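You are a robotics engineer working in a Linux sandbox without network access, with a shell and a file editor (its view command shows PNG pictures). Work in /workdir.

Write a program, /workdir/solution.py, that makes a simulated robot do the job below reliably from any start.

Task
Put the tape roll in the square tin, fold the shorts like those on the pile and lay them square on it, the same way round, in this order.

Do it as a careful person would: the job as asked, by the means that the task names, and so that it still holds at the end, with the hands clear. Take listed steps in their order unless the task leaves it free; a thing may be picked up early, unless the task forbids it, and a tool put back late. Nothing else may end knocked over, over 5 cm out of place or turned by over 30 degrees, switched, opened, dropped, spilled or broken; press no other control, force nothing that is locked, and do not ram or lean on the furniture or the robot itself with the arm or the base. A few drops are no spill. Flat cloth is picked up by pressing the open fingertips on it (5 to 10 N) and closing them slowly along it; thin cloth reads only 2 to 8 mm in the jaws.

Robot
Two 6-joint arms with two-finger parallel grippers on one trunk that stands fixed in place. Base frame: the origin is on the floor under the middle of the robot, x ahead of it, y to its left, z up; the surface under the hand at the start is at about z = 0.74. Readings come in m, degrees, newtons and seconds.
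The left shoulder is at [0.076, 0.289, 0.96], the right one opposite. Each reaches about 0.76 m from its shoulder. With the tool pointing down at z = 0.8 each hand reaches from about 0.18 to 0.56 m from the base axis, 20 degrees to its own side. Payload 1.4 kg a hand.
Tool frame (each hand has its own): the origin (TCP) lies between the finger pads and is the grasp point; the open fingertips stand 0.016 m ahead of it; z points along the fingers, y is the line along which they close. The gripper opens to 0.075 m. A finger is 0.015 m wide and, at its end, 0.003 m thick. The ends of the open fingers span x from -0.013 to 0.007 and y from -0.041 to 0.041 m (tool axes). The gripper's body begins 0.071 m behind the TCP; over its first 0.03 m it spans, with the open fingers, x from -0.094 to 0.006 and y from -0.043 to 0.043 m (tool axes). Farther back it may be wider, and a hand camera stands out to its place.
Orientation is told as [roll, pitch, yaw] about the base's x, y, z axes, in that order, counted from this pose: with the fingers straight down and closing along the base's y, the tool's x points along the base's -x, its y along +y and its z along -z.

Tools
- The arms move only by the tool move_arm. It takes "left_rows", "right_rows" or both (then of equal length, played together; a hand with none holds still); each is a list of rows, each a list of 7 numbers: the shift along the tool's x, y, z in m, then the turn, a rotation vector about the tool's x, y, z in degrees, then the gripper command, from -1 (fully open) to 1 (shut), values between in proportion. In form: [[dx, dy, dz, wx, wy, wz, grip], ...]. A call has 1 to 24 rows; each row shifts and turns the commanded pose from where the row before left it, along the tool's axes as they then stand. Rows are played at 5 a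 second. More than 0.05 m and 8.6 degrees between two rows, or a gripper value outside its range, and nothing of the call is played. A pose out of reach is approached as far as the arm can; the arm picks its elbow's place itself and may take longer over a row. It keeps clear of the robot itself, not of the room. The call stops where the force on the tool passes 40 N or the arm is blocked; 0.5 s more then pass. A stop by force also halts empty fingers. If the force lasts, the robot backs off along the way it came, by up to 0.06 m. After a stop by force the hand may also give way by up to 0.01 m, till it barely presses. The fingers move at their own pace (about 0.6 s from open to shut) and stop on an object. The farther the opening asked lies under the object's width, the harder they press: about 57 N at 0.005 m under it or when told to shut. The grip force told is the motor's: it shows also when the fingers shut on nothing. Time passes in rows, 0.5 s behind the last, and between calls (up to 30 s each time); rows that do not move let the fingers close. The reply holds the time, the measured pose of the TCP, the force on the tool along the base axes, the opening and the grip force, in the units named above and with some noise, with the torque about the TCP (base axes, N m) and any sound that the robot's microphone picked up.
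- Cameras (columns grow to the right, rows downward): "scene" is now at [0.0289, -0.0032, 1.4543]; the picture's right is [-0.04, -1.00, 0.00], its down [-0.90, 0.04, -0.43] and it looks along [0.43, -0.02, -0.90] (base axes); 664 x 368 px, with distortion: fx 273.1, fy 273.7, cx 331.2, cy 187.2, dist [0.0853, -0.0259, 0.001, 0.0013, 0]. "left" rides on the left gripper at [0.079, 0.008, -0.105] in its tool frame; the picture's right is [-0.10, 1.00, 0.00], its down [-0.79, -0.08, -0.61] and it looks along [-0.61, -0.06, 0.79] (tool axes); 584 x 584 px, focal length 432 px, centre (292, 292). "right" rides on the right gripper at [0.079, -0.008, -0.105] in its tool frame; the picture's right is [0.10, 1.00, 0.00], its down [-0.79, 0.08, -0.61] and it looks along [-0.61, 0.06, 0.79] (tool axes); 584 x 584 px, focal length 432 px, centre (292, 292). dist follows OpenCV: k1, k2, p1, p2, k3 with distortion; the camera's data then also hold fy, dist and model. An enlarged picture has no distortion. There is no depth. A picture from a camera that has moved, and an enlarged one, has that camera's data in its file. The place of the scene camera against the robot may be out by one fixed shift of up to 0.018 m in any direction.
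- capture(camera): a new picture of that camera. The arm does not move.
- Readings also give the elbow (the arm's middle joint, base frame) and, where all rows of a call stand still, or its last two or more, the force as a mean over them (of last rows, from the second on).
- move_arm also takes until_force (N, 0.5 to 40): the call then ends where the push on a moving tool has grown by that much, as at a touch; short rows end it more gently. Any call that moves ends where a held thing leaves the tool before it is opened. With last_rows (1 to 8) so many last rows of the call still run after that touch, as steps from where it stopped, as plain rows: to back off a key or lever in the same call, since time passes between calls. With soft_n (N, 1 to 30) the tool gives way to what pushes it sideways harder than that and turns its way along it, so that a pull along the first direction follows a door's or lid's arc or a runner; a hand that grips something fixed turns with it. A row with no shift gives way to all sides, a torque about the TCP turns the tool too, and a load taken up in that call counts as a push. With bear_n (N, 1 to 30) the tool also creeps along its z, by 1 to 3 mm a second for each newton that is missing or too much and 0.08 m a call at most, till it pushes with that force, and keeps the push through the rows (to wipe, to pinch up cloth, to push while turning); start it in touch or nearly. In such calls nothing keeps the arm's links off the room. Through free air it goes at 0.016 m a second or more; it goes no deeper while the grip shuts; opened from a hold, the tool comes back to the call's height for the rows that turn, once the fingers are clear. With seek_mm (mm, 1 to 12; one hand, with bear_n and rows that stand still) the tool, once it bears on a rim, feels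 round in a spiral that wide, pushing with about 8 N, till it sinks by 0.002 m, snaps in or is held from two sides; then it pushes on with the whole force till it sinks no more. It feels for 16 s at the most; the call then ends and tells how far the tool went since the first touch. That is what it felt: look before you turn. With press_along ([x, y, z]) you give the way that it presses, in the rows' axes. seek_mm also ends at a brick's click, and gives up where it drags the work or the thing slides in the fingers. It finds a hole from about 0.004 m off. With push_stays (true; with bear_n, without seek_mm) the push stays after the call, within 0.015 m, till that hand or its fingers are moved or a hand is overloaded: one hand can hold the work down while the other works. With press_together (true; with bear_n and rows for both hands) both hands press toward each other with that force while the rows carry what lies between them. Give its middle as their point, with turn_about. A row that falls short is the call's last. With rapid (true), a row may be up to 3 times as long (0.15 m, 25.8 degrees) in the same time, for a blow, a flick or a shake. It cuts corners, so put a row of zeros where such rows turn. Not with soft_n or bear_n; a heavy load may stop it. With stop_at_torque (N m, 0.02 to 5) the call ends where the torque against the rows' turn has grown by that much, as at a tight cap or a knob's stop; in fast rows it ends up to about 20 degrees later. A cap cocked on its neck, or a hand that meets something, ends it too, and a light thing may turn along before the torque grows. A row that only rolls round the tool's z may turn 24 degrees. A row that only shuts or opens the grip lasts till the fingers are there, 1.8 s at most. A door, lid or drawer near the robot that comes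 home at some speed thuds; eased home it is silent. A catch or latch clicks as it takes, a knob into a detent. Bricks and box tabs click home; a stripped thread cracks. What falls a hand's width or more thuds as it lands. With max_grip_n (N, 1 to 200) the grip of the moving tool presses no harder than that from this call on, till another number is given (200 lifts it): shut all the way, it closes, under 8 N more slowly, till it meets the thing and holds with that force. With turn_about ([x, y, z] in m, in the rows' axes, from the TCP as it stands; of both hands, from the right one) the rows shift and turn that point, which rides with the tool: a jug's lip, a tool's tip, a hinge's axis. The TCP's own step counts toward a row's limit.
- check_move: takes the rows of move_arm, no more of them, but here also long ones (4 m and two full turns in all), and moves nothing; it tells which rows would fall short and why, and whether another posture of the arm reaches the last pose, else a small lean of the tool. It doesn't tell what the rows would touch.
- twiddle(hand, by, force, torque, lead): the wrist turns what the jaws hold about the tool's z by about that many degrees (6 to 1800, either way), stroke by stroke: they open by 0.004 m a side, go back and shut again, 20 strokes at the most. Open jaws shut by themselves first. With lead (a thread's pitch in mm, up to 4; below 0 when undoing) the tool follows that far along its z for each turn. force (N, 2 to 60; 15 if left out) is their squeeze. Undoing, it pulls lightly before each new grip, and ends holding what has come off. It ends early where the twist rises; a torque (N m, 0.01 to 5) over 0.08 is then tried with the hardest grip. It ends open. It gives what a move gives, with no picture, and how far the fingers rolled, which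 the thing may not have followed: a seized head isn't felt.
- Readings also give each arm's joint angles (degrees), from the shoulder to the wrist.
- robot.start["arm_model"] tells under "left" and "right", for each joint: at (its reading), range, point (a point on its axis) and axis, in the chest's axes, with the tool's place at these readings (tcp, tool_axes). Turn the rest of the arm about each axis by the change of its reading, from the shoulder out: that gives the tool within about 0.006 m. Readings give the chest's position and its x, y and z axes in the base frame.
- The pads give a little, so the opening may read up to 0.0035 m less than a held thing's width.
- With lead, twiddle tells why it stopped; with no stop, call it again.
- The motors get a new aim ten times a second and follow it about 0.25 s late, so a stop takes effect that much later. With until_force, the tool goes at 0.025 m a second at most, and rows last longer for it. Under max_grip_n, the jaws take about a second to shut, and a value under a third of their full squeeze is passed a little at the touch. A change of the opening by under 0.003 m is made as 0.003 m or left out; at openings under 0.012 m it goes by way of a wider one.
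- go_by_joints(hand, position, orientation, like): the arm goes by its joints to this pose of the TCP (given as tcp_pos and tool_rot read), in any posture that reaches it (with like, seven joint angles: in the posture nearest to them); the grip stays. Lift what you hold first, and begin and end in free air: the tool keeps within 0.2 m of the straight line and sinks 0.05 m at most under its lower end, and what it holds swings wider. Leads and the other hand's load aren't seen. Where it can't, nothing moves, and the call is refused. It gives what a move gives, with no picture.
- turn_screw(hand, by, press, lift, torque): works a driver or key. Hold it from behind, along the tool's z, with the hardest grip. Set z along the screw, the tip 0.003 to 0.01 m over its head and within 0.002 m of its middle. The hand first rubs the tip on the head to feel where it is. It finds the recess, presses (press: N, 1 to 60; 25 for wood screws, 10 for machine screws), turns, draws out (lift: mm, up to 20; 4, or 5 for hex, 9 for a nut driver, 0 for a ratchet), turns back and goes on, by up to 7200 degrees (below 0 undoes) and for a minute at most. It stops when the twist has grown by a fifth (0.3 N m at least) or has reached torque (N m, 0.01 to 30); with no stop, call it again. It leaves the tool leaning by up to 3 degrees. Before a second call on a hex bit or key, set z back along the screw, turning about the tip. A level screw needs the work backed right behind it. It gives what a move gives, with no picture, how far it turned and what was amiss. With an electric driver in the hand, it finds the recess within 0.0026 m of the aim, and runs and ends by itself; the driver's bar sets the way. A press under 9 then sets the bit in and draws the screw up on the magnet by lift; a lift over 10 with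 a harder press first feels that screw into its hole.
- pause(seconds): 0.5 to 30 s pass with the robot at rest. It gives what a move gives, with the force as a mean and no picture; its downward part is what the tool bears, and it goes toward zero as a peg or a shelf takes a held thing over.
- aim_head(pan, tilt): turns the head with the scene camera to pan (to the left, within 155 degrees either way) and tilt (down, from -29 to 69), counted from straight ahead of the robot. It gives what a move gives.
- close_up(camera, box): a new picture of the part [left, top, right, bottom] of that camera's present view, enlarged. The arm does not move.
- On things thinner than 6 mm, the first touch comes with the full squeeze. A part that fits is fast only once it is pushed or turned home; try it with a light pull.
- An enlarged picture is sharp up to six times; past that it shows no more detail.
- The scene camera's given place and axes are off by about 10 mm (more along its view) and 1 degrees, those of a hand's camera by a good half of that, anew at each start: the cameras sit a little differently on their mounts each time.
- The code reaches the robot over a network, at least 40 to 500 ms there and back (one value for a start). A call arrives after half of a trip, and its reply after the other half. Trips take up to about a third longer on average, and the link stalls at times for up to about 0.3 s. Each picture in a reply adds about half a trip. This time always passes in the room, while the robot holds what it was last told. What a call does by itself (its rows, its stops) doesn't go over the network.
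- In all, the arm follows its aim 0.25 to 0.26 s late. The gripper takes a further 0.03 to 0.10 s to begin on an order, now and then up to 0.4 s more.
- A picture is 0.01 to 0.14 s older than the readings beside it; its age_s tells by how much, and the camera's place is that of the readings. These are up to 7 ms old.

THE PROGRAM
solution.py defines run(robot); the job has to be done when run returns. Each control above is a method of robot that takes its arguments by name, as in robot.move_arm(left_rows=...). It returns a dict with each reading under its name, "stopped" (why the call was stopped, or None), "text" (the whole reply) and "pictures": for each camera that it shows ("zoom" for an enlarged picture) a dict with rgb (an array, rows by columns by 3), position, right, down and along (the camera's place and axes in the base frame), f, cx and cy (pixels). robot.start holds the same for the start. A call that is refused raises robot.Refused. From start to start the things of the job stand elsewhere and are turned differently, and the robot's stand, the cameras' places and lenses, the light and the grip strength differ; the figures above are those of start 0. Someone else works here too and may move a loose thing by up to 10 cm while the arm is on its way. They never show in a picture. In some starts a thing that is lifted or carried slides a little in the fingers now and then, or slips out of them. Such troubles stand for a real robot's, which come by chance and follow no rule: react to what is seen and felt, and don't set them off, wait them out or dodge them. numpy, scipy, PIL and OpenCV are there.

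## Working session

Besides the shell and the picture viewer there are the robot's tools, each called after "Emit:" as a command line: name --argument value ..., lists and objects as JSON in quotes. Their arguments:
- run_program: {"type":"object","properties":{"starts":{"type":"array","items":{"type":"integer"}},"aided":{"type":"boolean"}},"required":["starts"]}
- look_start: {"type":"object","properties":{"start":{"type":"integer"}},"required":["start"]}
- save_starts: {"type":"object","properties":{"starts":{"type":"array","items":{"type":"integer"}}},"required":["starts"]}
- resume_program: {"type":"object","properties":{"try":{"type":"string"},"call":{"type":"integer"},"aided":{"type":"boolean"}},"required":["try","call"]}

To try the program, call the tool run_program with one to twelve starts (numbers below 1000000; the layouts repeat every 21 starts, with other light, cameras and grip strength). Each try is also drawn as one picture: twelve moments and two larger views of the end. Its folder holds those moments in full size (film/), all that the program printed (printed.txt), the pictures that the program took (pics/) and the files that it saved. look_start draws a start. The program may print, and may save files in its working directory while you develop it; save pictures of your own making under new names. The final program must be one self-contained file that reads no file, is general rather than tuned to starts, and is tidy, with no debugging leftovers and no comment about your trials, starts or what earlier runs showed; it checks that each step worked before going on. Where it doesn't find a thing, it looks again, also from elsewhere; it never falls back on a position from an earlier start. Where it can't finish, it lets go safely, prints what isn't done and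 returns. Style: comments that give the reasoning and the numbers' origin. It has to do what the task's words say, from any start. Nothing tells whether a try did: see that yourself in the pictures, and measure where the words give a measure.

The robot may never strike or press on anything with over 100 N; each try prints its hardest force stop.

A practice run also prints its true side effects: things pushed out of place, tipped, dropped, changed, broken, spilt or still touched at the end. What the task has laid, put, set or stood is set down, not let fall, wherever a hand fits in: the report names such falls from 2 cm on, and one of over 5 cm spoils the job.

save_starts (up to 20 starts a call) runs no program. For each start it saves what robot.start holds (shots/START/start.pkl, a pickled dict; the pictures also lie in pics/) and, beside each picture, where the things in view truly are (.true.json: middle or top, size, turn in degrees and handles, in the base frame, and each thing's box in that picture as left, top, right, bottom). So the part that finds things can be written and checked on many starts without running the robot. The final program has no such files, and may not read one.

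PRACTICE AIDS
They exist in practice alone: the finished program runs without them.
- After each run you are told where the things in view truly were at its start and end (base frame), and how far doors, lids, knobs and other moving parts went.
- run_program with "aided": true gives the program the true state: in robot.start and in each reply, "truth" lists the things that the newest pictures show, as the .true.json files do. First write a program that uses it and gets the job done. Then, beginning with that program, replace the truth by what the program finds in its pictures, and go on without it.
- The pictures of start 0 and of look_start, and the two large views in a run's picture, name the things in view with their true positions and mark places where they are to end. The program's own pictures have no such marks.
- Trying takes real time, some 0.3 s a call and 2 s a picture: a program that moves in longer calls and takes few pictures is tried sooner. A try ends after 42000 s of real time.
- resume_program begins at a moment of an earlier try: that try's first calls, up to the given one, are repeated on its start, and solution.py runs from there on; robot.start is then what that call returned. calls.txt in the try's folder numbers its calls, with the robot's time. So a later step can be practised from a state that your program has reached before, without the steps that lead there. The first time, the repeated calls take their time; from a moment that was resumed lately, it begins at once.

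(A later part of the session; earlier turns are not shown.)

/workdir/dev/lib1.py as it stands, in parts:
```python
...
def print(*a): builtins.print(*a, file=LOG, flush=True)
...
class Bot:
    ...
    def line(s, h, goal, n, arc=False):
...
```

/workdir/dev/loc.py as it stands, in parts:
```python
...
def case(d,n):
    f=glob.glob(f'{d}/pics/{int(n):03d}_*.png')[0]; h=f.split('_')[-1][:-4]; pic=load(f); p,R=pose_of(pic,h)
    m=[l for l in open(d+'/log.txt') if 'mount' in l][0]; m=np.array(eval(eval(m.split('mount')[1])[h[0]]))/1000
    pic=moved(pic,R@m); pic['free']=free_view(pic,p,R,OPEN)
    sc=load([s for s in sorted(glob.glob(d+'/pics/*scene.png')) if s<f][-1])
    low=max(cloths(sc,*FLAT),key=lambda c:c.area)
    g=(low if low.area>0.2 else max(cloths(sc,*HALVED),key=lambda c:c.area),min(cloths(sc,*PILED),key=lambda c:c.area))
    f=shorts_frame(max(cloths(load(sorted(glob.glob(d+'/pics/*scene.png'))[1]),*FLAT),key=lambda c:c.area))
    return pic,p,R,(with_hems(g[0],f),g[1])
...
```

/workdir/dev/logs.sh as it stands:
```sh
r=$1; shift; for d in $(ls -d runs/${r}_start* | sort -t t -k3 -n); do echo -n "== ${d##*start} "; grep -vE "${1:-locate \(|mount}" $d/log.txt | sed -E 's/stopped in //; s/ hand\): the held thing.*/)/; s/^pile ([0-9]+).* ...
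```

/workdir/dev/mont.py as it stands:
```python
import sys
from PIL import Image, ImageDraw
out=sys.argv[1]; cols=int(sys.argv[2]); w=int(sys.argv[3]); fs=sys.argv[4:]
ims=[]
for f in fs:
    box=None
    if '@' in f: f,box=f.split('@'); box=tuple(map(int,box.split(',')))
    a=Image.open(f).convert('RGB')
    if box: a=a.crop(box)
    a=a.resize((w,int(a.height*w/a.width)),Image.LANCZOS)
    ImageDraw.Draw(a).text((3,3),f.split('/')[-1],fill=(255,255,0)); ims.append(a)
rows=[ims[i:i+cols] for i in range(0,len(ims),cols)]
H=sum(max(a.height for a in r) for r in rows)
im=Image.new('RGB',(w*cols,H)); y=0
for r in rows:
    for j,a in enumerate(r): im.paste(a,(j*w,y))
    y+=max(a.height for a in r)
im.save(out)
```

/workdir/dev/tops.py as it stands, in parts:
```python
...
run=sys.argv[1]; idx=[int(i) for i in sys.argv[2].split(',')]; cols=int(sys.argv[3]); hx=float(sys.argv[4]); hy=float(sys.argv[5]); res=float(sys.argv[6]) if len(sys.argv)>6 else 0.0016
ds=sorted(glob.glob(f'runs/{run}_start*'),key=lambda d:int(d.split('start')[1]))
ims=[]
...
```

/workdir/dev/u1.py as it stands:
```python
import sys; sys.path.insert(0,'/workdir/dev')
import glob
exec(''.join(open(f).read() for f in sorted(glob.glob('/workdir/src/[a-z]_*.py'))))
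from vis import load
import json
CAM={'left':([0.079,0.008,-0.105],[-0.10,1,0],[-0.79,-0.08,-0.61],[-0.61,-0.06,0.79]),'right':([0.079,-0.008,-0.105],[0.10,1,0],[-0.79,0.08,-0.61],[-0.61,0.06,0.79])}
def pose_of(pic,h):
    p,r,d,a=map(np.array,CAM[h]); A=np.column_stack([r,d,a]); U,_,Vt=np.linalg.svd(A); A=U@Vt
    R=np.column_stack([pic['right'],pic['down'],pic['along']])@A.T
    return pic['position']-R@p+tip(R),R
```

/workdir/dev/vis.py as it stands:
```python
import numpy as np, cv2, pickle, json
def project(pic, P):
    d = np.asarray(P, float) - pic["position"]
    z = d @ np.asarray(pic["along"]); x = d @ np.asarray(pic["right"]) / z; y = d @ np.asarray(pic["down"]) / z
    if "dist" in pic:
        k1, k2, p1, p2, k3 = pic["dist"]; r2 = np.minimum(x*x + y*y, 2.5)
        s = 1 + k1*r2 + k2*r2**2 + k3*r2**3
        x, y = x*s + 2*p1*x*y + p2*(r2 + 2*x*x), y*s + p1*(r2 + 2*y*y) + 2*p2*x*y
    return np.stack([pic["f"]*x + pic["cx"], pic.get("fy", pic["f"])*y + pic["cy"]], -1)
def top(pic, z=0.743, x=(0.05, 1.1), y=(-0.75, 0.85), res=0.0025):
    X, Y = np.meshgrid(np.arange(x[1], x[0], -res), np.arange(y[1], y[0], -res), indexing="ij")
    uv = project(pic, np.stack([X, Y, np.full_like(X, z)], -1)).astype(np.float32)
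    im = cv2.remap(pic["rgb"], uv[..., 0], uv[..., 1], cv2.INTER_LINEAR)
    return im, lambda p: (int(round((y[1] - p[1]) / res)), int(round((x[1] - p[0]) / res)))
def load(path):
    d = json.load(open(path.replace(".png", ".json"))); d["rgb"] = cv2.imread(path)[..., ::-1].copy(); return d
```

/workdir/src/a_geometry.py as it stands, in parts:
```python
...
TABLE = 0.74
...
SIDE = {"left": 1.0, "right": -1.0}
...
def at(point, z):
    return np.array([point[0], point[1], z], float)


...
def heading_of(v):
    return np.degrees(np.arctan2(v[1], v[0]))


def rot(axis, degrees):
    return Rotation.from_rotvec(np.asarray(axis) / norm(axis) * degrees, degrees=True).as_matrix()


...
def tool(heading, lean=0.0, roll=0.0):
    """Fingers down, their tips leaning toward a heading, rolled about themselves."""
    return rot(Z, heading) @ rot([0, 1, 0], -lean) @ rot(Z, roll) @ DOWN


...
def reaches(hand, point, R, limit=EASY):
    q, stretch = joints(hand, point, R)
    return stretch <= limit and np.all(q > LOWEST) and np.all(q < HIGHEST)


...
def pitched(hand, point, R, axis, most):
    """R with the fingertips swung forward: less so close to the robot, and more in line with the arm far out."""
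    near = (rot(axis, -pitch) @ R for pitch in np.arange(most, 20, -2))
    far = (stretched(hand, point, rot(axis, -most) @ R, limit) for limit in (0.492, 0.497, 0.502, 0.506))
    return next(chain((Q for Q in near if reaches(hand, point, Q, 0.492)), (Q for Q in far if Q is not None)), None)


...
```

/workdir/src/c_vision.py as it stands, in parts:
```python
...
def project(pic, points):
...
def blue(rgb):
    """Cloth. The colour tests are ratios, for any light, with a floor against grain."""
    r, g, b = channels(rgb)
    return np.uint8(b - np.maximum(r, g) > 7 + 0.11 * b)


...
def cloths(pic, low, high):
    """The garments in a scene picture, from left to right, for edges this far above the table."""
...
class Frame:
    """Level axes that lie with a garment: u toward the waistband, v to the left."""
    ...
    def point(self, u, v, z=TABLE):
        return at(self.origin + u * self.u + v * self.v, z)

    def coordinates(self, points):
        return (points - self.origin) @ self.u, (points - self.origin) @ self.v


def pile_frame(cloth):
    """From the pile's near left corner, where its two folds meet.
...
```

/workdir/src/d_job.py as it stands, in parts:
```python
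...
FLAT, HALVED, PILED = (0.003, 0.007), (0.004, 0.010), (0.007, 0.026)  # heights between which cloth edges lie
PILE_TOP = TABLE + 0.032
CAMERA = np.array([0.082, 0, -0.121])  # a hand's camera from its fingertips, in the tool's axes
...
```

```bash
cd /workdir; sed -i 's/(landed|laid|end|folded)/(landed|laid|end|folded|mid|slid)/' dev/logs.sh; bash dev/logs.sh 021 "locate \(|mount|stop |pick True|place |slid"; python dev/piles.py 021 -2,-1 6 0.0018
```

```text
== 105 L0|variant 0 0 0.04| sight l(-2,-11,-3)(-0,-0,-1)| sight l(11,5,-5)(1,-1,-0)| pinch l w=2.4 d=(-0,-9,1)
folded HL(0.8,-31.9,1.9) HR(0.2,-31.9,0.2) WR(48.0,-19.6,0.5) WL(47.1,-18.0,1.1) N(47.3,-0.4,2.0) top 0.773 0.51 w (751,751)| sight l(1,-11,18)(-3,-1,-1) r(-1,-19,-15)(-0,3,-0)| sight l(9,9,-1)(-2,1,-0) r(4,-10,-7)(-2,1,-1)| pinch l w=8.4 d=(3,-3,1) r w=7.6 d=(-2,6,-2)| lifted (84,76)| hang (76,70)
landed 0.090 HL(12.4,-27.6,3.4) HR(16.2,-31.1,3.2) WR(28.6,-19.6,1.3) WL(27.7,-19.9,4.7) N(28.1,-1.1,3.5) top 0.838 0.26 w (73,67)
mid HL(12.4,-27.6,3.4) HR(16.2,-31.1,3.2) WR(28.8,-19.6,1.7) WL(27.5,-19.5,5.2) N(28.0,-0.9,3.8) top 0.825 0.29 w (76,67)| lag (3,1,-6) (2,-7,-5)| lag (-3,4,-3) (1,-4,0)
end HL(12.3,-27.6,3.4) HR(16.5,-31.1,3.5) WR(27.7,-19.6,3.3) WL(24.9,-19.2,5.2) N(25.1,-0.3,4.6) top 0.81 0.32 w (745,745)|
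== 106 L1|variant -0.04 0 0.028| sight l(11,3,-3)(1,-1,-0)| sight l(20,-11,4)(0,-2,-1)| pinch l w=4.6 d=(-3,-10,3)
folded HL(0.6,-31.6,2.1) HR(0.2,-31.9,0.2) WR(48.1,-19.6,0.4) WL(47.2,-18.7,1.4) N(47.5,-0.6,2.1) top 0.773 0.51 w (747,747)| sight l(8,-1,-13)(2,0,-0) r(-2,-8,3)(-2,-3,1)| sight l(18,7,-1)(-2,3,-1) r(17,11,3)(3,-2,0)| pinch l w=7.9 d=(1,-2,1) r w=8.5 d=(-3,4,1)| lifted (70,81)| hang (56,65)
landed 0.180 HL(25.3,-29.5,0.1) HR(29.5,-33.1,0.2) WR(38.2,-22.3,0.3) WL(36.5,-22.2,2.1) N(35.8,-3.3,0.9) top 0.833 0.24 w (55,65)
mid HL(19.6,-31.3,1.8) HR(21.4,-31.8,3.5) WR(29.0,-20.8,2.0) WL(27.0,-20.2,5.2) N(27.8,-1.6,4.8) top 0.822 0.3 w (55,65)| lag (2,2,-2) (6,-1,-8)| lag (-2,2,-4) (-1,-1,-3)
end HL(17.1,-31.5,2.5) HR(18.4,-31.6,4.1) WR(26.1,-20.4,3.5) WL(23.9,-19.8,5.3) N(24.3,-1.1,4.7) top 0.807 0.31 w (750,747)|
== 107 L2|variant 0 0.04 0.04| sight l(-15,-22,-3)(-1,0,-3)| sight l(-9,16,4)(3,-0,-3)| pinch l w=2.2 d=(-2,-5,9)
folded HL(0.2,-31.9,2.0) HR(0.2,-31.8,0.2) WR(47.9,-19.4,0.5) WL(47.2,-18.3,1.1) N(47.4,-0.5,2.0) top 0.771 0.5 w (747,749)| sight l(-9,-25,-7)(-0,-1,-1) r(-5,-27,-10)(-2,2,0)| locate None| sight l(4,8,-3)(-0,0,-4) r(-8,-9,0)(-1,0,-0)| pinch l w=7.7 d=(9,-6,0) r w=6.7 d=(-0,3,-3)| lifted (34,43)| hang (34,41)
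landed 0.210 HL(27.4,-26.6,0.1) HR(30.8,-29.4,0.1) WR(41.0,-19.9,-3.3) WL(40.8,-21.2,-0.8) N(43.0,-2.4,1.9) top 0.836 0.26 w (34,41)
mid HL(18.8,-30.1,2.3) HR(20.7,-30.5,2.5) WR(30.9,-19.6,0.2) WL(29.2,-20.0,2.5) N(30.2,-1.6,4.7) top 0.826 0.3 w (34,41)| lag (-3,0,-4) (0,3,-12)| lag (-2,1,-6) (-2,3,-5)| PLAY failed 176.6 None [(left hand out of reach, approached as far as the arm can, "row 1 (row 1: the arm cant take that pose from this posture; short by 0.0 m and 5.0 degrees)")]
end HL(15.9,-30.1,3.3) HR(17.4,-30.4,3.8) WR(28.1,-19.4,2.8) WL(25.7,-19.7,4.6) N(26.2,-0.9,5.5) top 0.809 0.32 w (751,745)|
== 108 L3|variant 0 0 0.028| sight l(-9,10,-4)(1,0,-1)| sight l(-15,13,-5)(1,1,-1)| pinch l w=4.5 d=(-1,-8,1)
folded HL(1.4,-32.4,1.7) HR(0.2,-31.8,0.2) WR(48.0,-19.7,0.4) WL(47.8,-17.9,1.4) N(47.5,-0.2,1.7) top 0.772 0.51 w (749,749)| sight l(-8,10,-5)(3,-0,0) r(-13,-2,-2)(0,-0,1)| sight l(-9,28,-3)(-0,1,-0) r(-12,20,-1)(2,-2,-1)| pinch l w=8.6 d=(-2,-4,-1) r w=8.3 d=(-4,4,1)| lifted (54,74)| hang (54,64)
landed 0.170 HL(21.3,-27.4,1.2) HR(27.2,-28.8,0.1) WR(35.6,-18.8,0.1) WL(35.7,-19.1,1.5) N(34.8,-0.2,0.9) top 0.834 0.23 w (51,64)
mid HL(19.5,-30.2,2.0) HR(22.8,-29.7,2.7) WR(30.2,-19.3,0.3) WL(29.0,-19.0,4.7) N(29.3,-1.1,5.3) top 0.821 0.31 w (51,64)| lag (4,-3,-1) (3,-4,-7)| lag (-3,0,-5) (-1,-1,-5)
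end HL(16.6,-31.1,2.4) HR(19.5,-30.4,3.5) WR(27.9,-20.0,3.4) WL(25.5,-19.7,5.5) N(26.0,-1.3,5.4) top 0.802 0.32 w (749,749)|
== 110 L5|variant 0 0.04 0.028| sight l(-5,-3,-5)(-0,0,1)| sight l(-12,-6,3)(0,0,2)| pinch l w=3.1 d=(2,1,7)
folded HL(-0.6,-30.6,1.9) HR(0.3,-31.8,0.2) WR(47.8,-19.4,0.5) WL(46.5,-19.1,1.6) N(47.3,-0.8,2.2) top 0.772 0.51 w (749,749)| sight l(-9,-1,-3)(1,-0,3) r(-1,-9,-4)(1,2,2)| sight l(-11,9,-3)(-0,2,0) r(-6,-11,2)(2,1,-1)| pinch l w=8.2 d=(-3,-4,-0) r w=8.6 d=(-2,3,-1)| lifted (70,70)| hang (66,66)
landed 0.210 HL(29.4,-28.1,0.1) HR(31.4,-29.9,0.3) WR(40.3,-19.0,0.3) WL(39.8,-20.2,1.5) N(38.2,-1.1,1.0) top 0.837 0.23 w (66,66)
mid HL(19.6,-29.2,1.7) HR(20.9,-30.5,2.2) WR(29.6,-19.4,0.8) WL(27.8,-20.1,3.4) N(28.9,-1.5,4.2) top 0.823 0.3 w (62,66)| lag (1,-0,-5) (3,4,-5)| lag (-3,-1,-3) (-3,3,-7)
end HL(16.0,-29.1,2.0) HR(17.7,-30.3,2.8) WR(26.6,-19.2,2.1) WL(24.6,-19.9,4.6) N(25.2,-0.8,5.5) top 0.809 0.31 w (749,745)|
== 113 L8|variant 0 0.04 0.04| pick False (397,-47,752) 0.075| sight l(-7,-9,-3)(1,1,-5)| sight l(-3,-8,0)(-1,1,-5)| pinch l w=2.5 d=(5,2,6)
folded HL(-0.7,-30.6,2.2) HR(0.3,-31.8,0.2) WR(47.7,-19.5,0.5) WL(46.5,-20.0,1.5) N(47.3,-1.3,2.4) top 0.771 0.51 w (750,747)| sight l(-2,-13,-12)(7,-1,-0) r(-2,-23,12)(1,-2,0)| sight l(-9,2,-5)(1,-1,-4) r(-3,-12,0)(2,1,-1)| pinch l w=8.3 d=(-6,-7,-2) r w=8.0 d=(0,5,-1)| lifted (70,70)| hang (65,65)
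landed 0.180 HL(19.2,-21.7,3.3) HR(24.7,-25.8,0.1) WR(35.5,-18.4,0.3) WL(34.0,-20.7,0.8) N(36.7,-1.4,1.7) top 0.841 0.23 w (65,60)
mid HL(15.9,-23.1,3.3) HR(22.3,-27.5,2.1) WR(30.5,-19.0,0.6) WL(28.1,-21.2,4.1) N(30.9,-2.7,4.9) top 0.817 0.3 w (63,60)| lag (0,-5,1) (3,-1,-0)| lag (-1,-1,-3) (1,3,-0)
end HL(12.5,-23.9,3.3) HR(19.0,-28.3,3.4) WR(27.4,-19.5,3.7) WL(24.3,-21.7,4.4) N(26.8,-2.8,6.1) top 0.806 0.31 w (747,745)|
== 114 L9|variant 0 0 0.028| sight l(5,-30,-4)(-2,-0,-2)| sight l(-4,10,-1)(1,0,-2)| pinch l w=8.0 d=(3,6,1)
folded HL(1.5,-33.1,1.6) HR(0.1,-31.8,0.2) WR(48.0,-19.6,0.4) WL(48.0,-18.3,1.3) N(47.6,-0.4,1.8) top 0.771 0.51 w (750,750)| sight l(-1,-30,4)(-2,-2,-1) r(0,-51,-2)(-2,-2,-3)| sight l(5,-4,-3)(-0,-1,0) r(11,-9,-2)(1,-1,-1)| pinch l w=7.2 d=(6,-5,2) r w=7.2 d=(3,5,2)| lifted (70,68)| hang (67,63)
landed 0.210 HL(28.3,-25.8,0.1) HR(34.1,-30.3,0.2) WR(42.9,-22.3,0.2) WL(42.3,-22.3,1.6) N(44.7,-3.5,1.7) top 0.826 0.27 w (65,63)
mid HL(19.6,-30.2,1.4) HR(22.8,-30.3,1.8) WR(29.8,-22.1,0.3) WL(29.4,-22.1,1.8) N(32.0,-3.8,2.6) top 0.816 0.3 w (65,63)| lag (-3,-2,-12) (-3,-7,-5)| lag (-2,3,-11) (-3,-1,-5)
end HL(16.4,-31.3,2.4) HR(19.3,-31.2,3.4) WR(26.9,-22.7,2.2) WL(26.1,-22.7,4.2) N(28.4,-4.0,5.3) top 0.8 0.32 w (750,750)|
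== 117 L12|variant 0 0 0.04| sight l(2,-7,-4)(0,-0,-1)| sight l(-3,3,-6)(0,0,-1)| pinch l w=6.9 d=(2,-5,1)
folded HL(0.9,-33.0,1.4) HR(0.1,-31.8,0.2) WR(48.0,-19.6,0.5) WL(46.8,-17.2,1.3) N(47.2,-0.9,2.8) top 0.783 0.5 w (750,748)| sight l(5,-15,19)(1,-3,2) r(-7,-6,6)(0,-2,1)| sight l(8,10,2)(-0,2,-1) r(-7,10,2)(1,-2,-4)| pinch l w=4.9 d=(4,-2,-1) r w=6.2 d=(-2,1,0)| pinch l w=5.7 d=(3,-1,-1)| lifted (57,55)| hang (57,55)
landed 0.065 HL(11.7,-23.4,3.3) HR(12.8,-26.0,3.4) WR(25.7,-19.3,3.5) WL(25.0,-20.1,4.7) N(23.4,-0.7,4.3) top 0.893 0.21 w (57,53)
mid HL(11.7,-23.4,3.3) HR(12.8,-25.9,3.4) WR(25.5,-19.3,3.5) WL(24.9,-20.0,4.7) N(23.4,-0.6,4.2) top 0.863 0.22 w (57,53)| lag (0,-1,-10) (-38,-38,-39)| lag (-5,11,-4) (-19,-33,0)
end HL(11.6,-23.3,3.4) HR(13.1,-25.8,3.4) WR(25.3,-19.4,3.6) WL(24.1,-19.8,5.0) N(23.3,-0.6,4.4) top 0.838 0.26 w (748,748)|
== 118 L13|variant -0.04 0 0.028| sight l(6,-29,-2)(-1,0,2)| sight l(7,-14,-3)(-1,-0,3)| pinch l w=7.3 d=(0,10,2)
folded HL(-0.0,31.8,0.5) HR(0.1,-31.7,0.5) WR(48.1,-19.7,0.5) WL(47.8,19.8,1.0) N(47.9,0.2,0.2) top 0.757 1.0 w (745,745)| sight l(6,-29,-4)(-1,0,2)| sight l(9,-11,-5)(-1,-0,2)| pinch l w=2.1 d=(-2,1,2)
folded HL(0.0,-32.2,1.9) HR(0.2,-31.9,0.2) WR(47.8,-19.2,0.4) WL(46.9,-19.1,1.2) N(47.3,-0.8,2.3) top 0.77 0.51 w (745,745)| sight l(7,-18,-5)(-2,-0,0) r(10,-47,6)(1,-5,-6)| sight l(15,-4,2)(-2,1,1) r(26,20,8)(3,-2,-1)| pinch l w=8.8 d=(5,-3,3) r w=5.9 d=(14,6,10)| lifted (77,21)| hang (80,21)
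landed 0.205 HL(27.2,-29.0,0.1) HR(19.4,-18.6,3.4) WR(31.0,-6.0,0.3) WL(38.0,-24.9,0.7) N(39.7,-6.2,2.0) top 0.838 0.24 w (77,21)
mid HL(22.9,-28.1,0.2) HR(18.9,-18.6,3.3) WR(30.0,-9.4,0.1) WL(28.9,-18.5,5.1) N(27.9,0.5,4.5) top 0.818 0.32 w (77,21)| lag (-3,1,-7) (-3,-15,-2)| lag (-4,8,-6) (-2,-9,-2)
end HL(21.0,-28.3,1.3) HR(18.9,-18.6,3.3) WR(28.7,-8.8,1.6) WL(25.5,-18.4,6.1) N(24.3,0.7,4.6) top 0.807 0.33 w (749,749)|
== 120 L15|variant 0 0 0.028| sight l(7,-15,-5)(-1,-0,-1)| sight l(13,-14,-1)(-1,-1,-1)| pinch l w=4.0 d=(-4,-10,1)
folded HL(0.8,-32.3,1.7) HR(0.1,-31.8,0.2) WR(48.0,-19.5,0.4) WL(47.5,-18.7,1.4) N(47.5,-0.6,2.1) top 0.771 0.51 w (749,746)| sight l(13,-18,-12)(2,0,-1) r(7,-42,-6)(-0,1,-3)| sight l(14,-3,-6)(-1,3,-1) r(11,-13,-4)(-1,0,-4)| pinch l w=7.3 d=(3,-5,1) r w=8.6 d=(3,5,-2)| lifted (66,79)| hang (56,69)
landed 0.135 HL(22.3,-26.1,0.6) HR(25.8,-27.7,0.1) WR(34.3,-17.1,0.2) WL(33.3,-16.7,1.3) N(33.4,0.0,2.8) top 0.829 0.25 w (56,53)
mid HL(19.9,-28.5,3.1) HR(22.0,-29.1,3.5) WR(30.1,-18.2,1.9) WL(28.3,-17.8,4.6) N(28.9,-1.2,6.8) top 0.819 0.3 w (56,53)| lag (4,-2,-4) (4,-16,-2)| lag (-3,8,-7) (-2,-7,-5)
end HL(16.6,-29.6,3.3) HR(18.7,-30.2,3.7) WR(27.2,-19.5,3.6) WL(25.0,-19.1,5.0) N(25.8,-1.9,6.6) top 0.816 0.32 w (749,746)|
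== 121 L16|variant -0.04 0 0.04| sight l(-7,-2,-4)(0,1,3)| sight l(1,28,-2)(2,1,2)| pinch l w=2.4 d=(-0,-8,0)
folded HL(2.0,-32.1,1.7) HR(0.2,-31.8,0.3) WR(48.0,-19.7,0.5) WL(48.2,-17.1,1.1) N(47.7,0.1,0.9) top 0.768 0.51 w (750,750)| sight l(-6,8,-1)(-2,1,-1) r(-7,-2,-9)(1,4,-1)| sight l(-0,25,2)(-3,1,2) r(-2,13,-4)(-2,0,-2)| pinch l w=6.6 d=(1,-1,3) r w=6.6 d=(-0,6,-1)| lifted (57,42)| hang (57,42)
landed 0.175 HL(22.6,-32.0,0.1) HR(27.5,-34.5,0.1) WR(37.2,-25.5,0.2) WL(37.4,-24.0,1.8) N(38.1,-6.0,0.4) top 0.836 0.26 w (54,42)
mid HL(19.3,-31.4,2.0) HR(22.3,-32.1,1.7) WR(30.2,-21.5,0.3) WL(30.1,-19.2,2.9) N(30.3,-2.2,3.3) top 0.817 0.31 w (54,42)| lag (-1,5,-1) (-0,1,-6)| lag (0,1,1) (1,-3,-2)
end HL(15.7,-31.4,2.4) HR(18.7,-32.1,3.8) WR(27.1,-21.2,3.4) WL(26.2,-18.7,5.0) N(26.4,-1.4,4.0) top 0.803 0.33 w (750,750)|
== 124 L19|variant -0.04 0 0.028| sight l(10,-16,-3)(-1,-0,1)| sight l(7,8,5)(2,-1,0)| pinch l w=6.4 d=(1,4,5)
folded HL(-0.6,-32.5,1.6) HR(0.1,-31.8,0.1) WR(48.0,-19.4,0.4) WL(46.4,-20.4,0.9) N(47.2,-2.0,2.8) top 0.771 0.51 w (746,750)| sight l(11,-16,23)(-4,-4,3) r(23,-14,12)(-4,-4,0)| sight l(14,9,-6)(2,0,0) r(13,4,-2)(-1,-4,1)| pinch l w=6.2 d=(6,-4,-2) r w=4.2 d=(-6,7,-1)| pinch r w=7.2 d=(-9,-1,-5)| lifted (61,66)| hang (43,66)
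landed 0.110 HL(18.3,-31.3,1.7) HR(19.4,-32.8,0.1) WR(29.3,-25.1,0.1) WL(27.4,-27.6,0.6) N(31.7,-8.4,1.3) top 0.833 0.25 w (43,64)
mid HL(17.0,-31.7,2.3) HR(17.3,-33.3,1.5) WR(28.6,-22.1,1.6) WL(25.9,-24.0,4.2) N(28.9,-5.3,5.7) top 0.821 0.3 w (42,64)| lag (0,6,5) (7,7,-4)| lag (-1,-4,0) (-1,-2,-3)
end HL(14.6,-31.0,3.0) HR(14.8,-32.6,3.2) WR(26.0,-19.8,3.6) WL(23.0,-21.9,4.3) N(25.1,-2.8,5.9) top 0.801 0.32 w (750,746)|
```

View /workdir/m0.png

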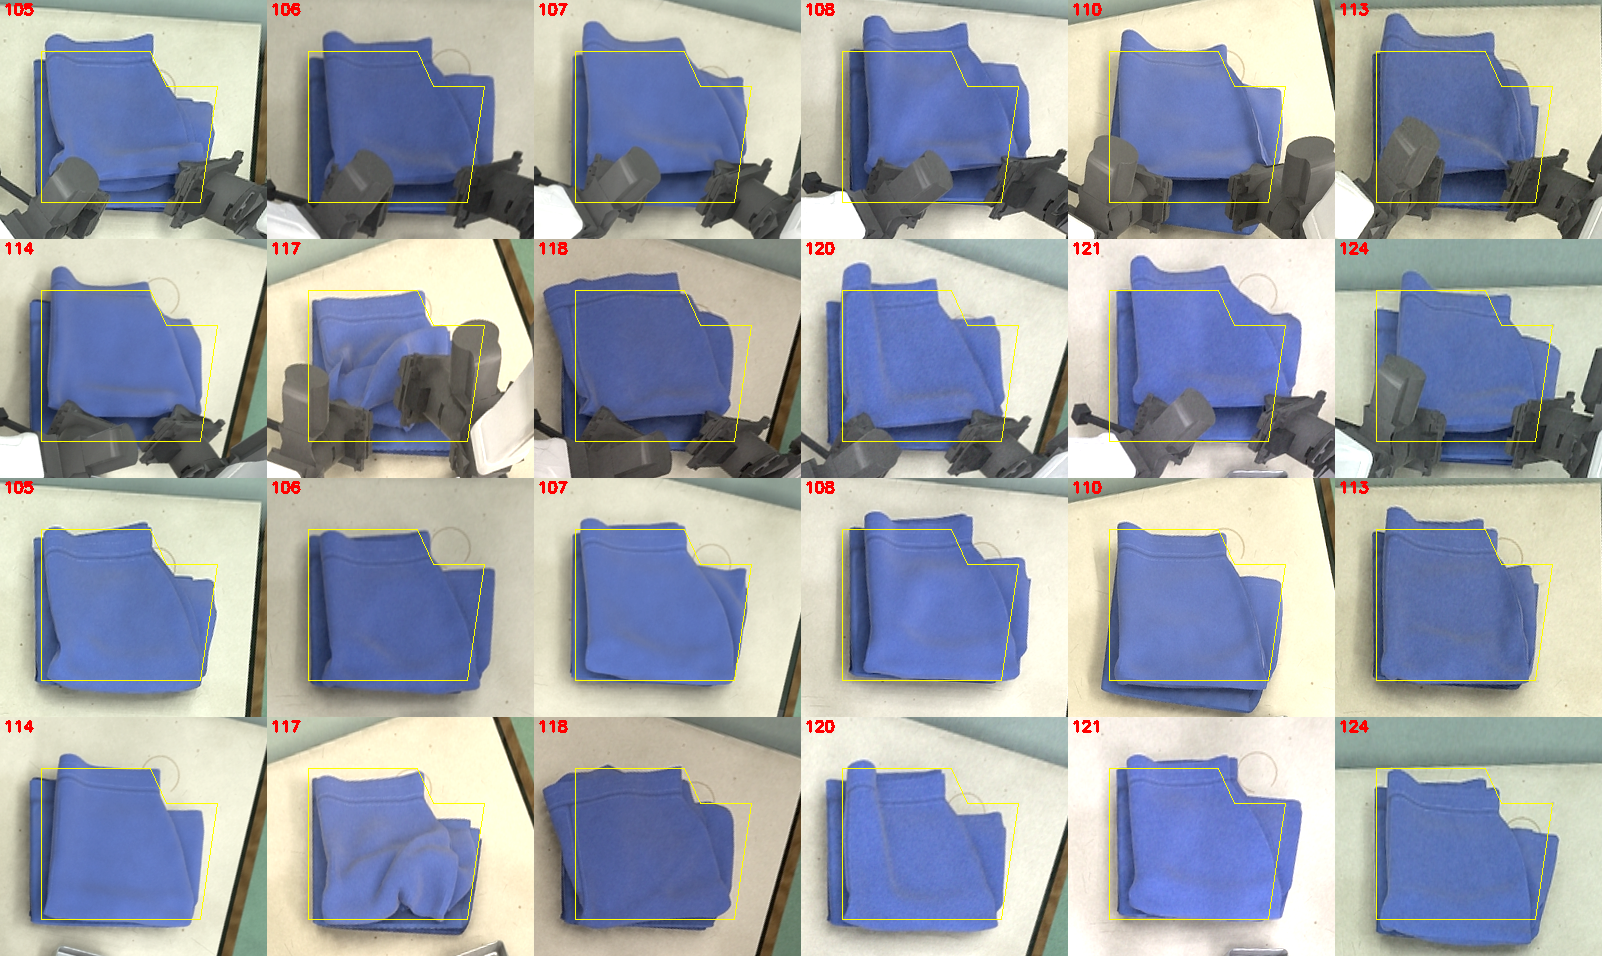

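```bash
cd /workdir && grep -h "pinch\|stop " runs/021_start118/log.txt runs/021_start117/log.txt runs/019_start97/log.txt; python dev/mont.py z.png 4 400 $(ls runs/021_start117/pics/*zoom.png | tail -3) $(ls runs/021_start118/film/* | sed -n '11p') $(ls runs/021_start110/pics/*zoom.png | tail -4); ls runs/021_start118/film runs/019_start97/film | tr '\n' ' '; sed -n '100,112p' runs/021_start118/calls.txt | tr '\n' '|'; tail -16 runs/021_start117/calls.txt | tr '\n' '|'
```

```text
  pinch l w=7.3 d=(0,10,2) r=[2 0 0] F=[ 0  1 14]
    stop 87.9 stopped in row 4 (left hand): the held thing left the tool; the comman
  pinch l w=2.1 d=(-2,1,2) r=[0 1 0] F=[ 0  1 13]
  pinch l w=8.8 d=(5,-3,3) r=[-1 -1  0] F=[ 1  0 17] r w=5.9 d=(14,6,10) r=[ 2 -4  1] F=[ 2  0 20]
    stop 60.2 stopped in row 7 (left hand): the held thing left the tool; the comman
  pinch l w=6.9 d=(2,-5,1) r=[-1 -1  1] F=[ 2 -1 15]
    stop 98.5 stopped in row 2 (left hand): the held thing left the tool; the comman
    stop 100.8 stopped in row 5 (left hand): the held thing left the tool; the comman
    stop 103.0 stopped in row 5 (right hand): the held thing left the tool; the comma
  pinch l w=4.9 d=(4,-2,-1) r=[-1 -1  0] F=[ 2  0 15] r w=6.2 d=(-2,1,0) r=[1 1 0] F=[-3 -2 24]
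    stop 119.0 stopped in row 3 (left hand): the held thing left the tool; the comman
    stop 121.0 stopped in row 4 (left hand): the held thing left the tool; the comman
  pinch l w=5.7 d=(3,-1,-1) r=[-1 -1  0] F=[ 0 -1 18]
  pinch l w=2.4 d=(-2,-1,2) r=[0 1 0] F=[-1  0 12]
    stop 75.6 stopped in row 6 (left hand): the held thing left the tool; the comman
  pinch l w=8.7 d=(-3,-4,3) r=[-1  1  0] F=[-1 -1 19] r w=3.6 d=(18,9,8) r=[ 2 -4  0] F=[ 2 -1 26]
  pinch r w=4.9 d=(13,4,3) r=[ 1 -2  0] F=[ 4 -1 28]
  pinch r w=2.0 d=(15,4,0) r=[ 1 -3  0] F=[ 3 -1 28]
runs/019_start97/film: 00_0s.png 01_12s.png 02_22s.png 03_43s.png 04_49s.png 05_57s.png 06_69s.png 07_91s.png 08_106s.png 09_128s.png 10_138s.png 11_163s.png  runs/021_start118/film: 00_0s.png 01_12s.png 02_37s.png 03_52s.png 04_67s.png 05_86s.png 06_100s.png 07_115s.png 08_141s.png 09_156s.png 10_194s.png 11_214s.png 100 173.1 s move_arm|101 175.7 s move_arm|102 183.6 s move_arm|103 185.7 s move_arm|104 191.6 s move_arm|105 192.8 s move_arm|106 194.2 s pause|107 196.1 s move_arm|108 196.5 s capture|109 197.0 s close_up|110 198.4 s move_arm|111 199.9 s move_arm|112 200.3 s close_up|76 121.0 s move_arm|77 123.1 s move_arm|78 125.1 s move_arm|79 131.3 s move_arm|80 132.2 s move_arm|81 133.3 s pause|82 134.8 s move_arm|83 135.0 s capture|84 135.2 s close_up|85 137.1 s move_arm|86 137.2 s close_up|87 140.1 s move_arm|88 141.2 s move_arm|89 142.8 s move_arm|90 146.1 s move_arm|91 146.2 s close_up|
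```

View /workdir/z.png

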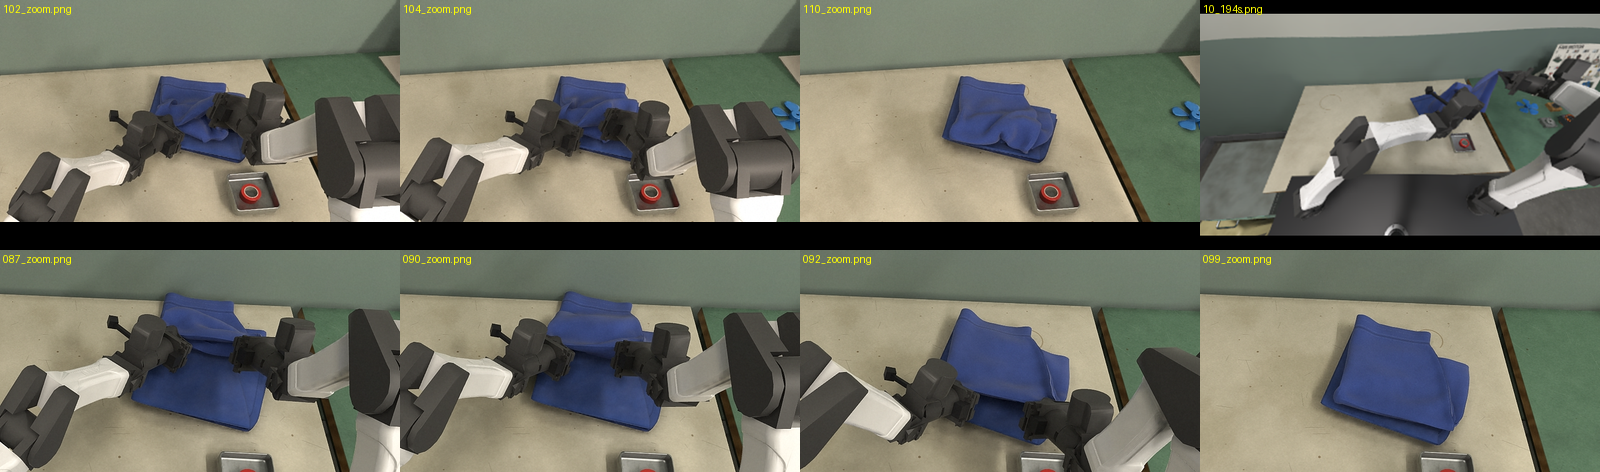

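```bash
cd /workdir && cat > dev/r2.py <<'E'
exec(open('/workdir/dev/u1.py').read())
import pickle
L=pickle.load(open('dev/layouts.pkl','rb'))
def plan(k,inr=0.03):
    t=[t for t in json.load(open(f'shots/{k}/pics/000_scene.true.json'))['things'] if t['name']=='blue work shorts'][0]; C=np.array(t['own_corners'])
    w=at((C[2]+C[3])/2,0); shorts=Frame(None,w,heading_of(w-(C[0]+C[1])/2)); pile=Frame(None,at(L[k]['o'],0),L[k]['ppsi'])
    return shorts,pile,{"left":shorts.point(-0.283,-0.041),"right":shorts.point(-0.283,-0.283+inr)}
if __name__=='__main__':
  for k in range(20):
    shorts,pile,points=plan(k); out=[]
    stances = sorted(((yaw, lean) for yaw in range(0, 46, 5) for lean in range(26, 39, 2)), key=lambda s: 1.5 * s[0] + s[1])
    for h,p in points.items():
        yaw,lean=next(s for s in stances if reaches(h,p,tool(shorts.heading-SIDE[h]*(90-s[0]),s[1]),0.5)); R=tool(shorts.heading-SIDE[h]*(90-yaw),lean)
        c=p+R@CAMERA; e=pile.point(0,shorts.coordinates(p)[1],PILE_TOP+0.02); Q=rot(Z,pile.heading-shorts.heading)@R
        z=[]
        for s in (0,0.06,0.15):
            P=pitched(h,e+s*pile.u,Q,pile.v,55); z.append(None if P is None else int(1000*(P@CAMERA)[2]))
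        out.append(f"{h[0]} y{yaw} l{lean} "+(f"cam-in-pile({pile.coordinates(c)[0]:.2f},{pile.coordinates(c)[1]:.2f},{c[2]-TABLE:.3f})" if h=='right' else '')+f" camz {z}")
    print(k,*out,sep=' | ')
E
python dev/r2.py; python dev/mont.py z.png 2 800 runs/021_start117/pics/104_zoom.png@200,100,620,350 runs/020_start84/pics/063_zoom.png@180,130,560,360
```

```text
0 | l y0 l26  camz [36, 27, None] | r y0 l26 cam-in-pile(-0.07,-0.01,0.073) camz [42, 41, 41]
1 | l y0 l26  camz [41, 41, 41] | r y0 l26 cam-in-pile(-0.04,-0.05,0.073) camz [41, 41, 41]
2 | l y0 l26  camz [41, 41, 41] | r y0 l26 cam-in-pile(-0.04,-0.01,0.073) camz [42, 41, 41]
3 | l y0 l26  camz [41, 41, 28] | r y0 l26 cam-in-pile(-0.07,-0.03,0.073) camz [44, 42, 41]
4 | l y0 l26  camz [41, 41, 31] | r y0 l26 cam-in-pile(-0.09,-0.09,0.073) camz [41, 41, 41]
5 | l y0 l26  camz [41, 41, 41] | r y0 l26 cam-in-pile(-0.08,-0.08,0.073) camz [41, 41, 41]
6 | l y0 l26  camz [28, 26, None] | r y0 l26 cam-in-pile(-0.01,0.01,0.073) camz [44, 43, 42]
7 | l y0 l26  camz [41, 41, 31] | r y10 l38 cam-in-pile(-0.07,-0.04,0.045) camz [5, 5, 6]
8 | l y0 l26  camz [41, 41, 35] | r y5 l38 cam-in-pile(-0.09,-0.08,0.045) camz [15, 15, 24]
9 | l y0 l26  camz [40, 39, 35] | r y0 l26 cam-in-pile(0.02,0.00,0.073) camz [50, 47, 44]
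10 | l y0 l26  camz [41, 41, 39] | r y0 l26 cam-in-pile(-0.02,-0.00,0.073) camz [41, 41, 41]
11 | l y0 l26  camz [41, 41, 41] | r y0 l26 cam-in-pile(-0.00,-0.01,0.073) camz [41, 41, 41]
12 | l y0 l26  camz [41, 34, None] | r y0 l26 cam-in-pile(-0.09,-0.11,0.073) camz [41, 41, 41]
13 | l y0 l26  camz [35, 35, 31] | r y0 l26 cam-in-pile(-0.01,0.01,0.073) camz [46, 45, 43]
14 | l y0 l26  camz [41, 41, 32] | r y0 l26 cam-in-pile(-0.00,-0.01,0.073) camz [43, 42, 41]
15 | l y0 l26  camz [33, 29, None] | r y0 l26 cam-in-pile(-0.02,0.01,0.073) camz [47, 45, 43]
16 | l y0 l26  camz [41, 41, 38] | r y0 l26 cam-in-pile(-0.04,-0.07,0.073) camz [43, 41, 41]
17 | l y0 l26  camz [41, 41, 38] | r y0 l26 cam-in-pile(-0.06,-0.02,0.073) camz [42, 41, 41]
18 | l y0 l26  camz [41, 41, 28] | r y0 l26 cam-in-pile(-0.07,-0.02,0.073) camz [43, 42, 41]
19 | l y0 l26  camz [41, 41, None] | r y0 l36 cam-in-pile(-0.13,-0.10,0.050) camz [28, 28, 30]
```

View /workdir/z.png

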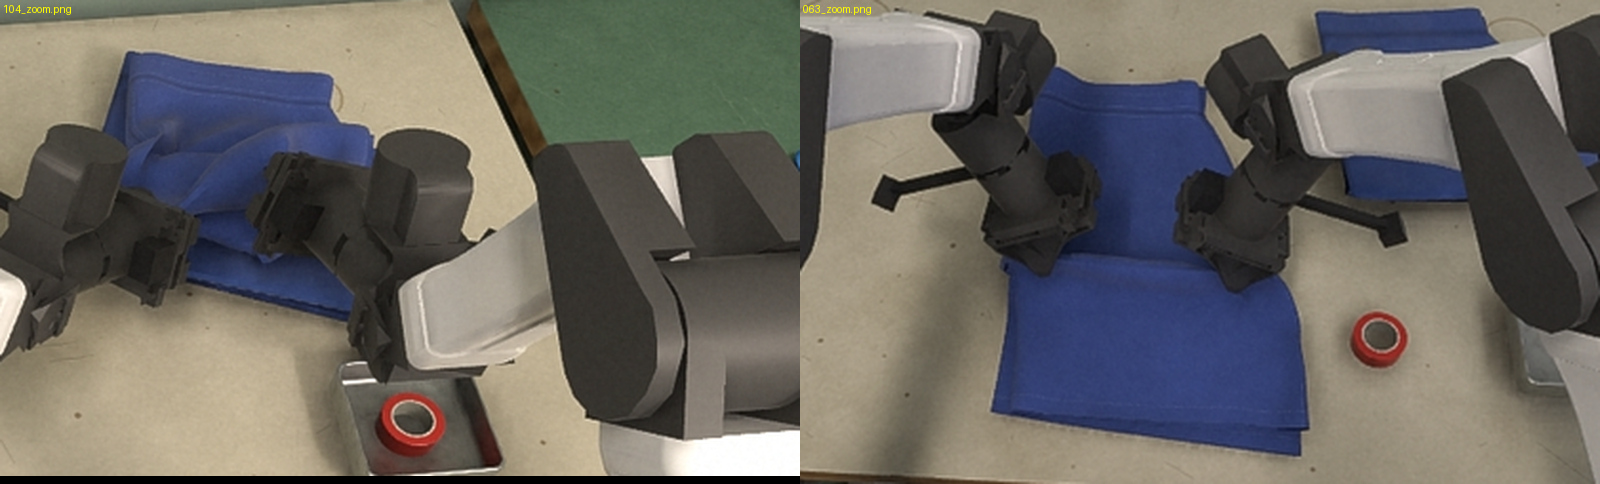

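```bash
cd /workdir && grep -rh "left the tool" runs/00*/log.txt runs/01[0-4]*/log.txt runs/*/printed.txt 2>/dev/null | sort | uniq | head -3 | cut -c1-300; cat > dev/piles.py <<'E'
"""piles.py run idx cols res [kind] : top-down views in the pile's frame from the idx-th zooms, with the pile's first outline"""
exec(open('/workdir/dev/u1.py').read())
run=sys.argv[1]; idx=[int(i) for i in sys.argv[2].split(',')]; cols=int(sys.argv[3]); res=float(sys.argv[4]) if len(sys.argv)>4 else 0.0016; kind=sys.argv[5] if len(sys.argv)>5 else 'zoom'
ds=sorted(glob.glob(f'runs/{run}_start*'),key=lambda d:int(d.split('start')[1])); ims=[]
for i in idx:
  for d in ds:
    zs=sorted(glob.glob(d+f'/pics/*{kind}.png'))
    if len(zs)<abs(i): continue
    first=load(sorted(glob.glob(d+'/pics/*scene.png'))[1]); f=pile_frame(min(cloths(first,*PILED),key=lambda c:c.area))
    B,A=np.meshgrid(np.arange(0.06,-0.38,-res),np.arange(0.35,-0.06,-res)); W=f.point(0,0,0.772)+A[...,None]*f.u+B[...,None]*f.v
    top=lambda pic: cv2.remap(pic['rgb'],np.float32(project(pic,W)),None,cv2.INTER_CUBIC)
    im=top(load(zs[i])); m=blue(im)>0; im=np.clip(255*(im/255.)**1.0*170/np.median(im[...,2][m]),0,255).astype(np.uint8)
    c=max(cv2.findContours(blue(top(first)),cv2.RETR_EXTERNAL,cv2.CHAIN_APPROX_NONE)[0],key=cv2.contourArea)
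    for x,y in c[::3,0]: im[y,x]=(255,0,0)
    cv2.line(im,(5,25),(5+int(0.025/res),25),(255,0,0),2)
    cv2.putText(im,d.split('start')[1],(3,14),0,0.5,(255,0,0),2); ims.append(im)
while len(ims)%cols: ims.append(np.zeros_like(ims[0]))
cv2.imwrite('m0.png',np.vstack([np.hstack(ims[i:i+cols]) for i in range(0,len(ims),cols)])[...,::-1])
E
python dev/piles.py 021 -1 4 0.0012
```

```text
NOTE [] {'stopped in row 2 (left hand)': 'the held thing left the tool; the commanded pose is now the measured one'}
NOTE stopped in row 10 (left hand): the held thing left the tool; the commanded pose is now the measured one []
NOTE stopped in row 10 (right hand): the held thing left the tool; the commanded pose is now the measured one []
```

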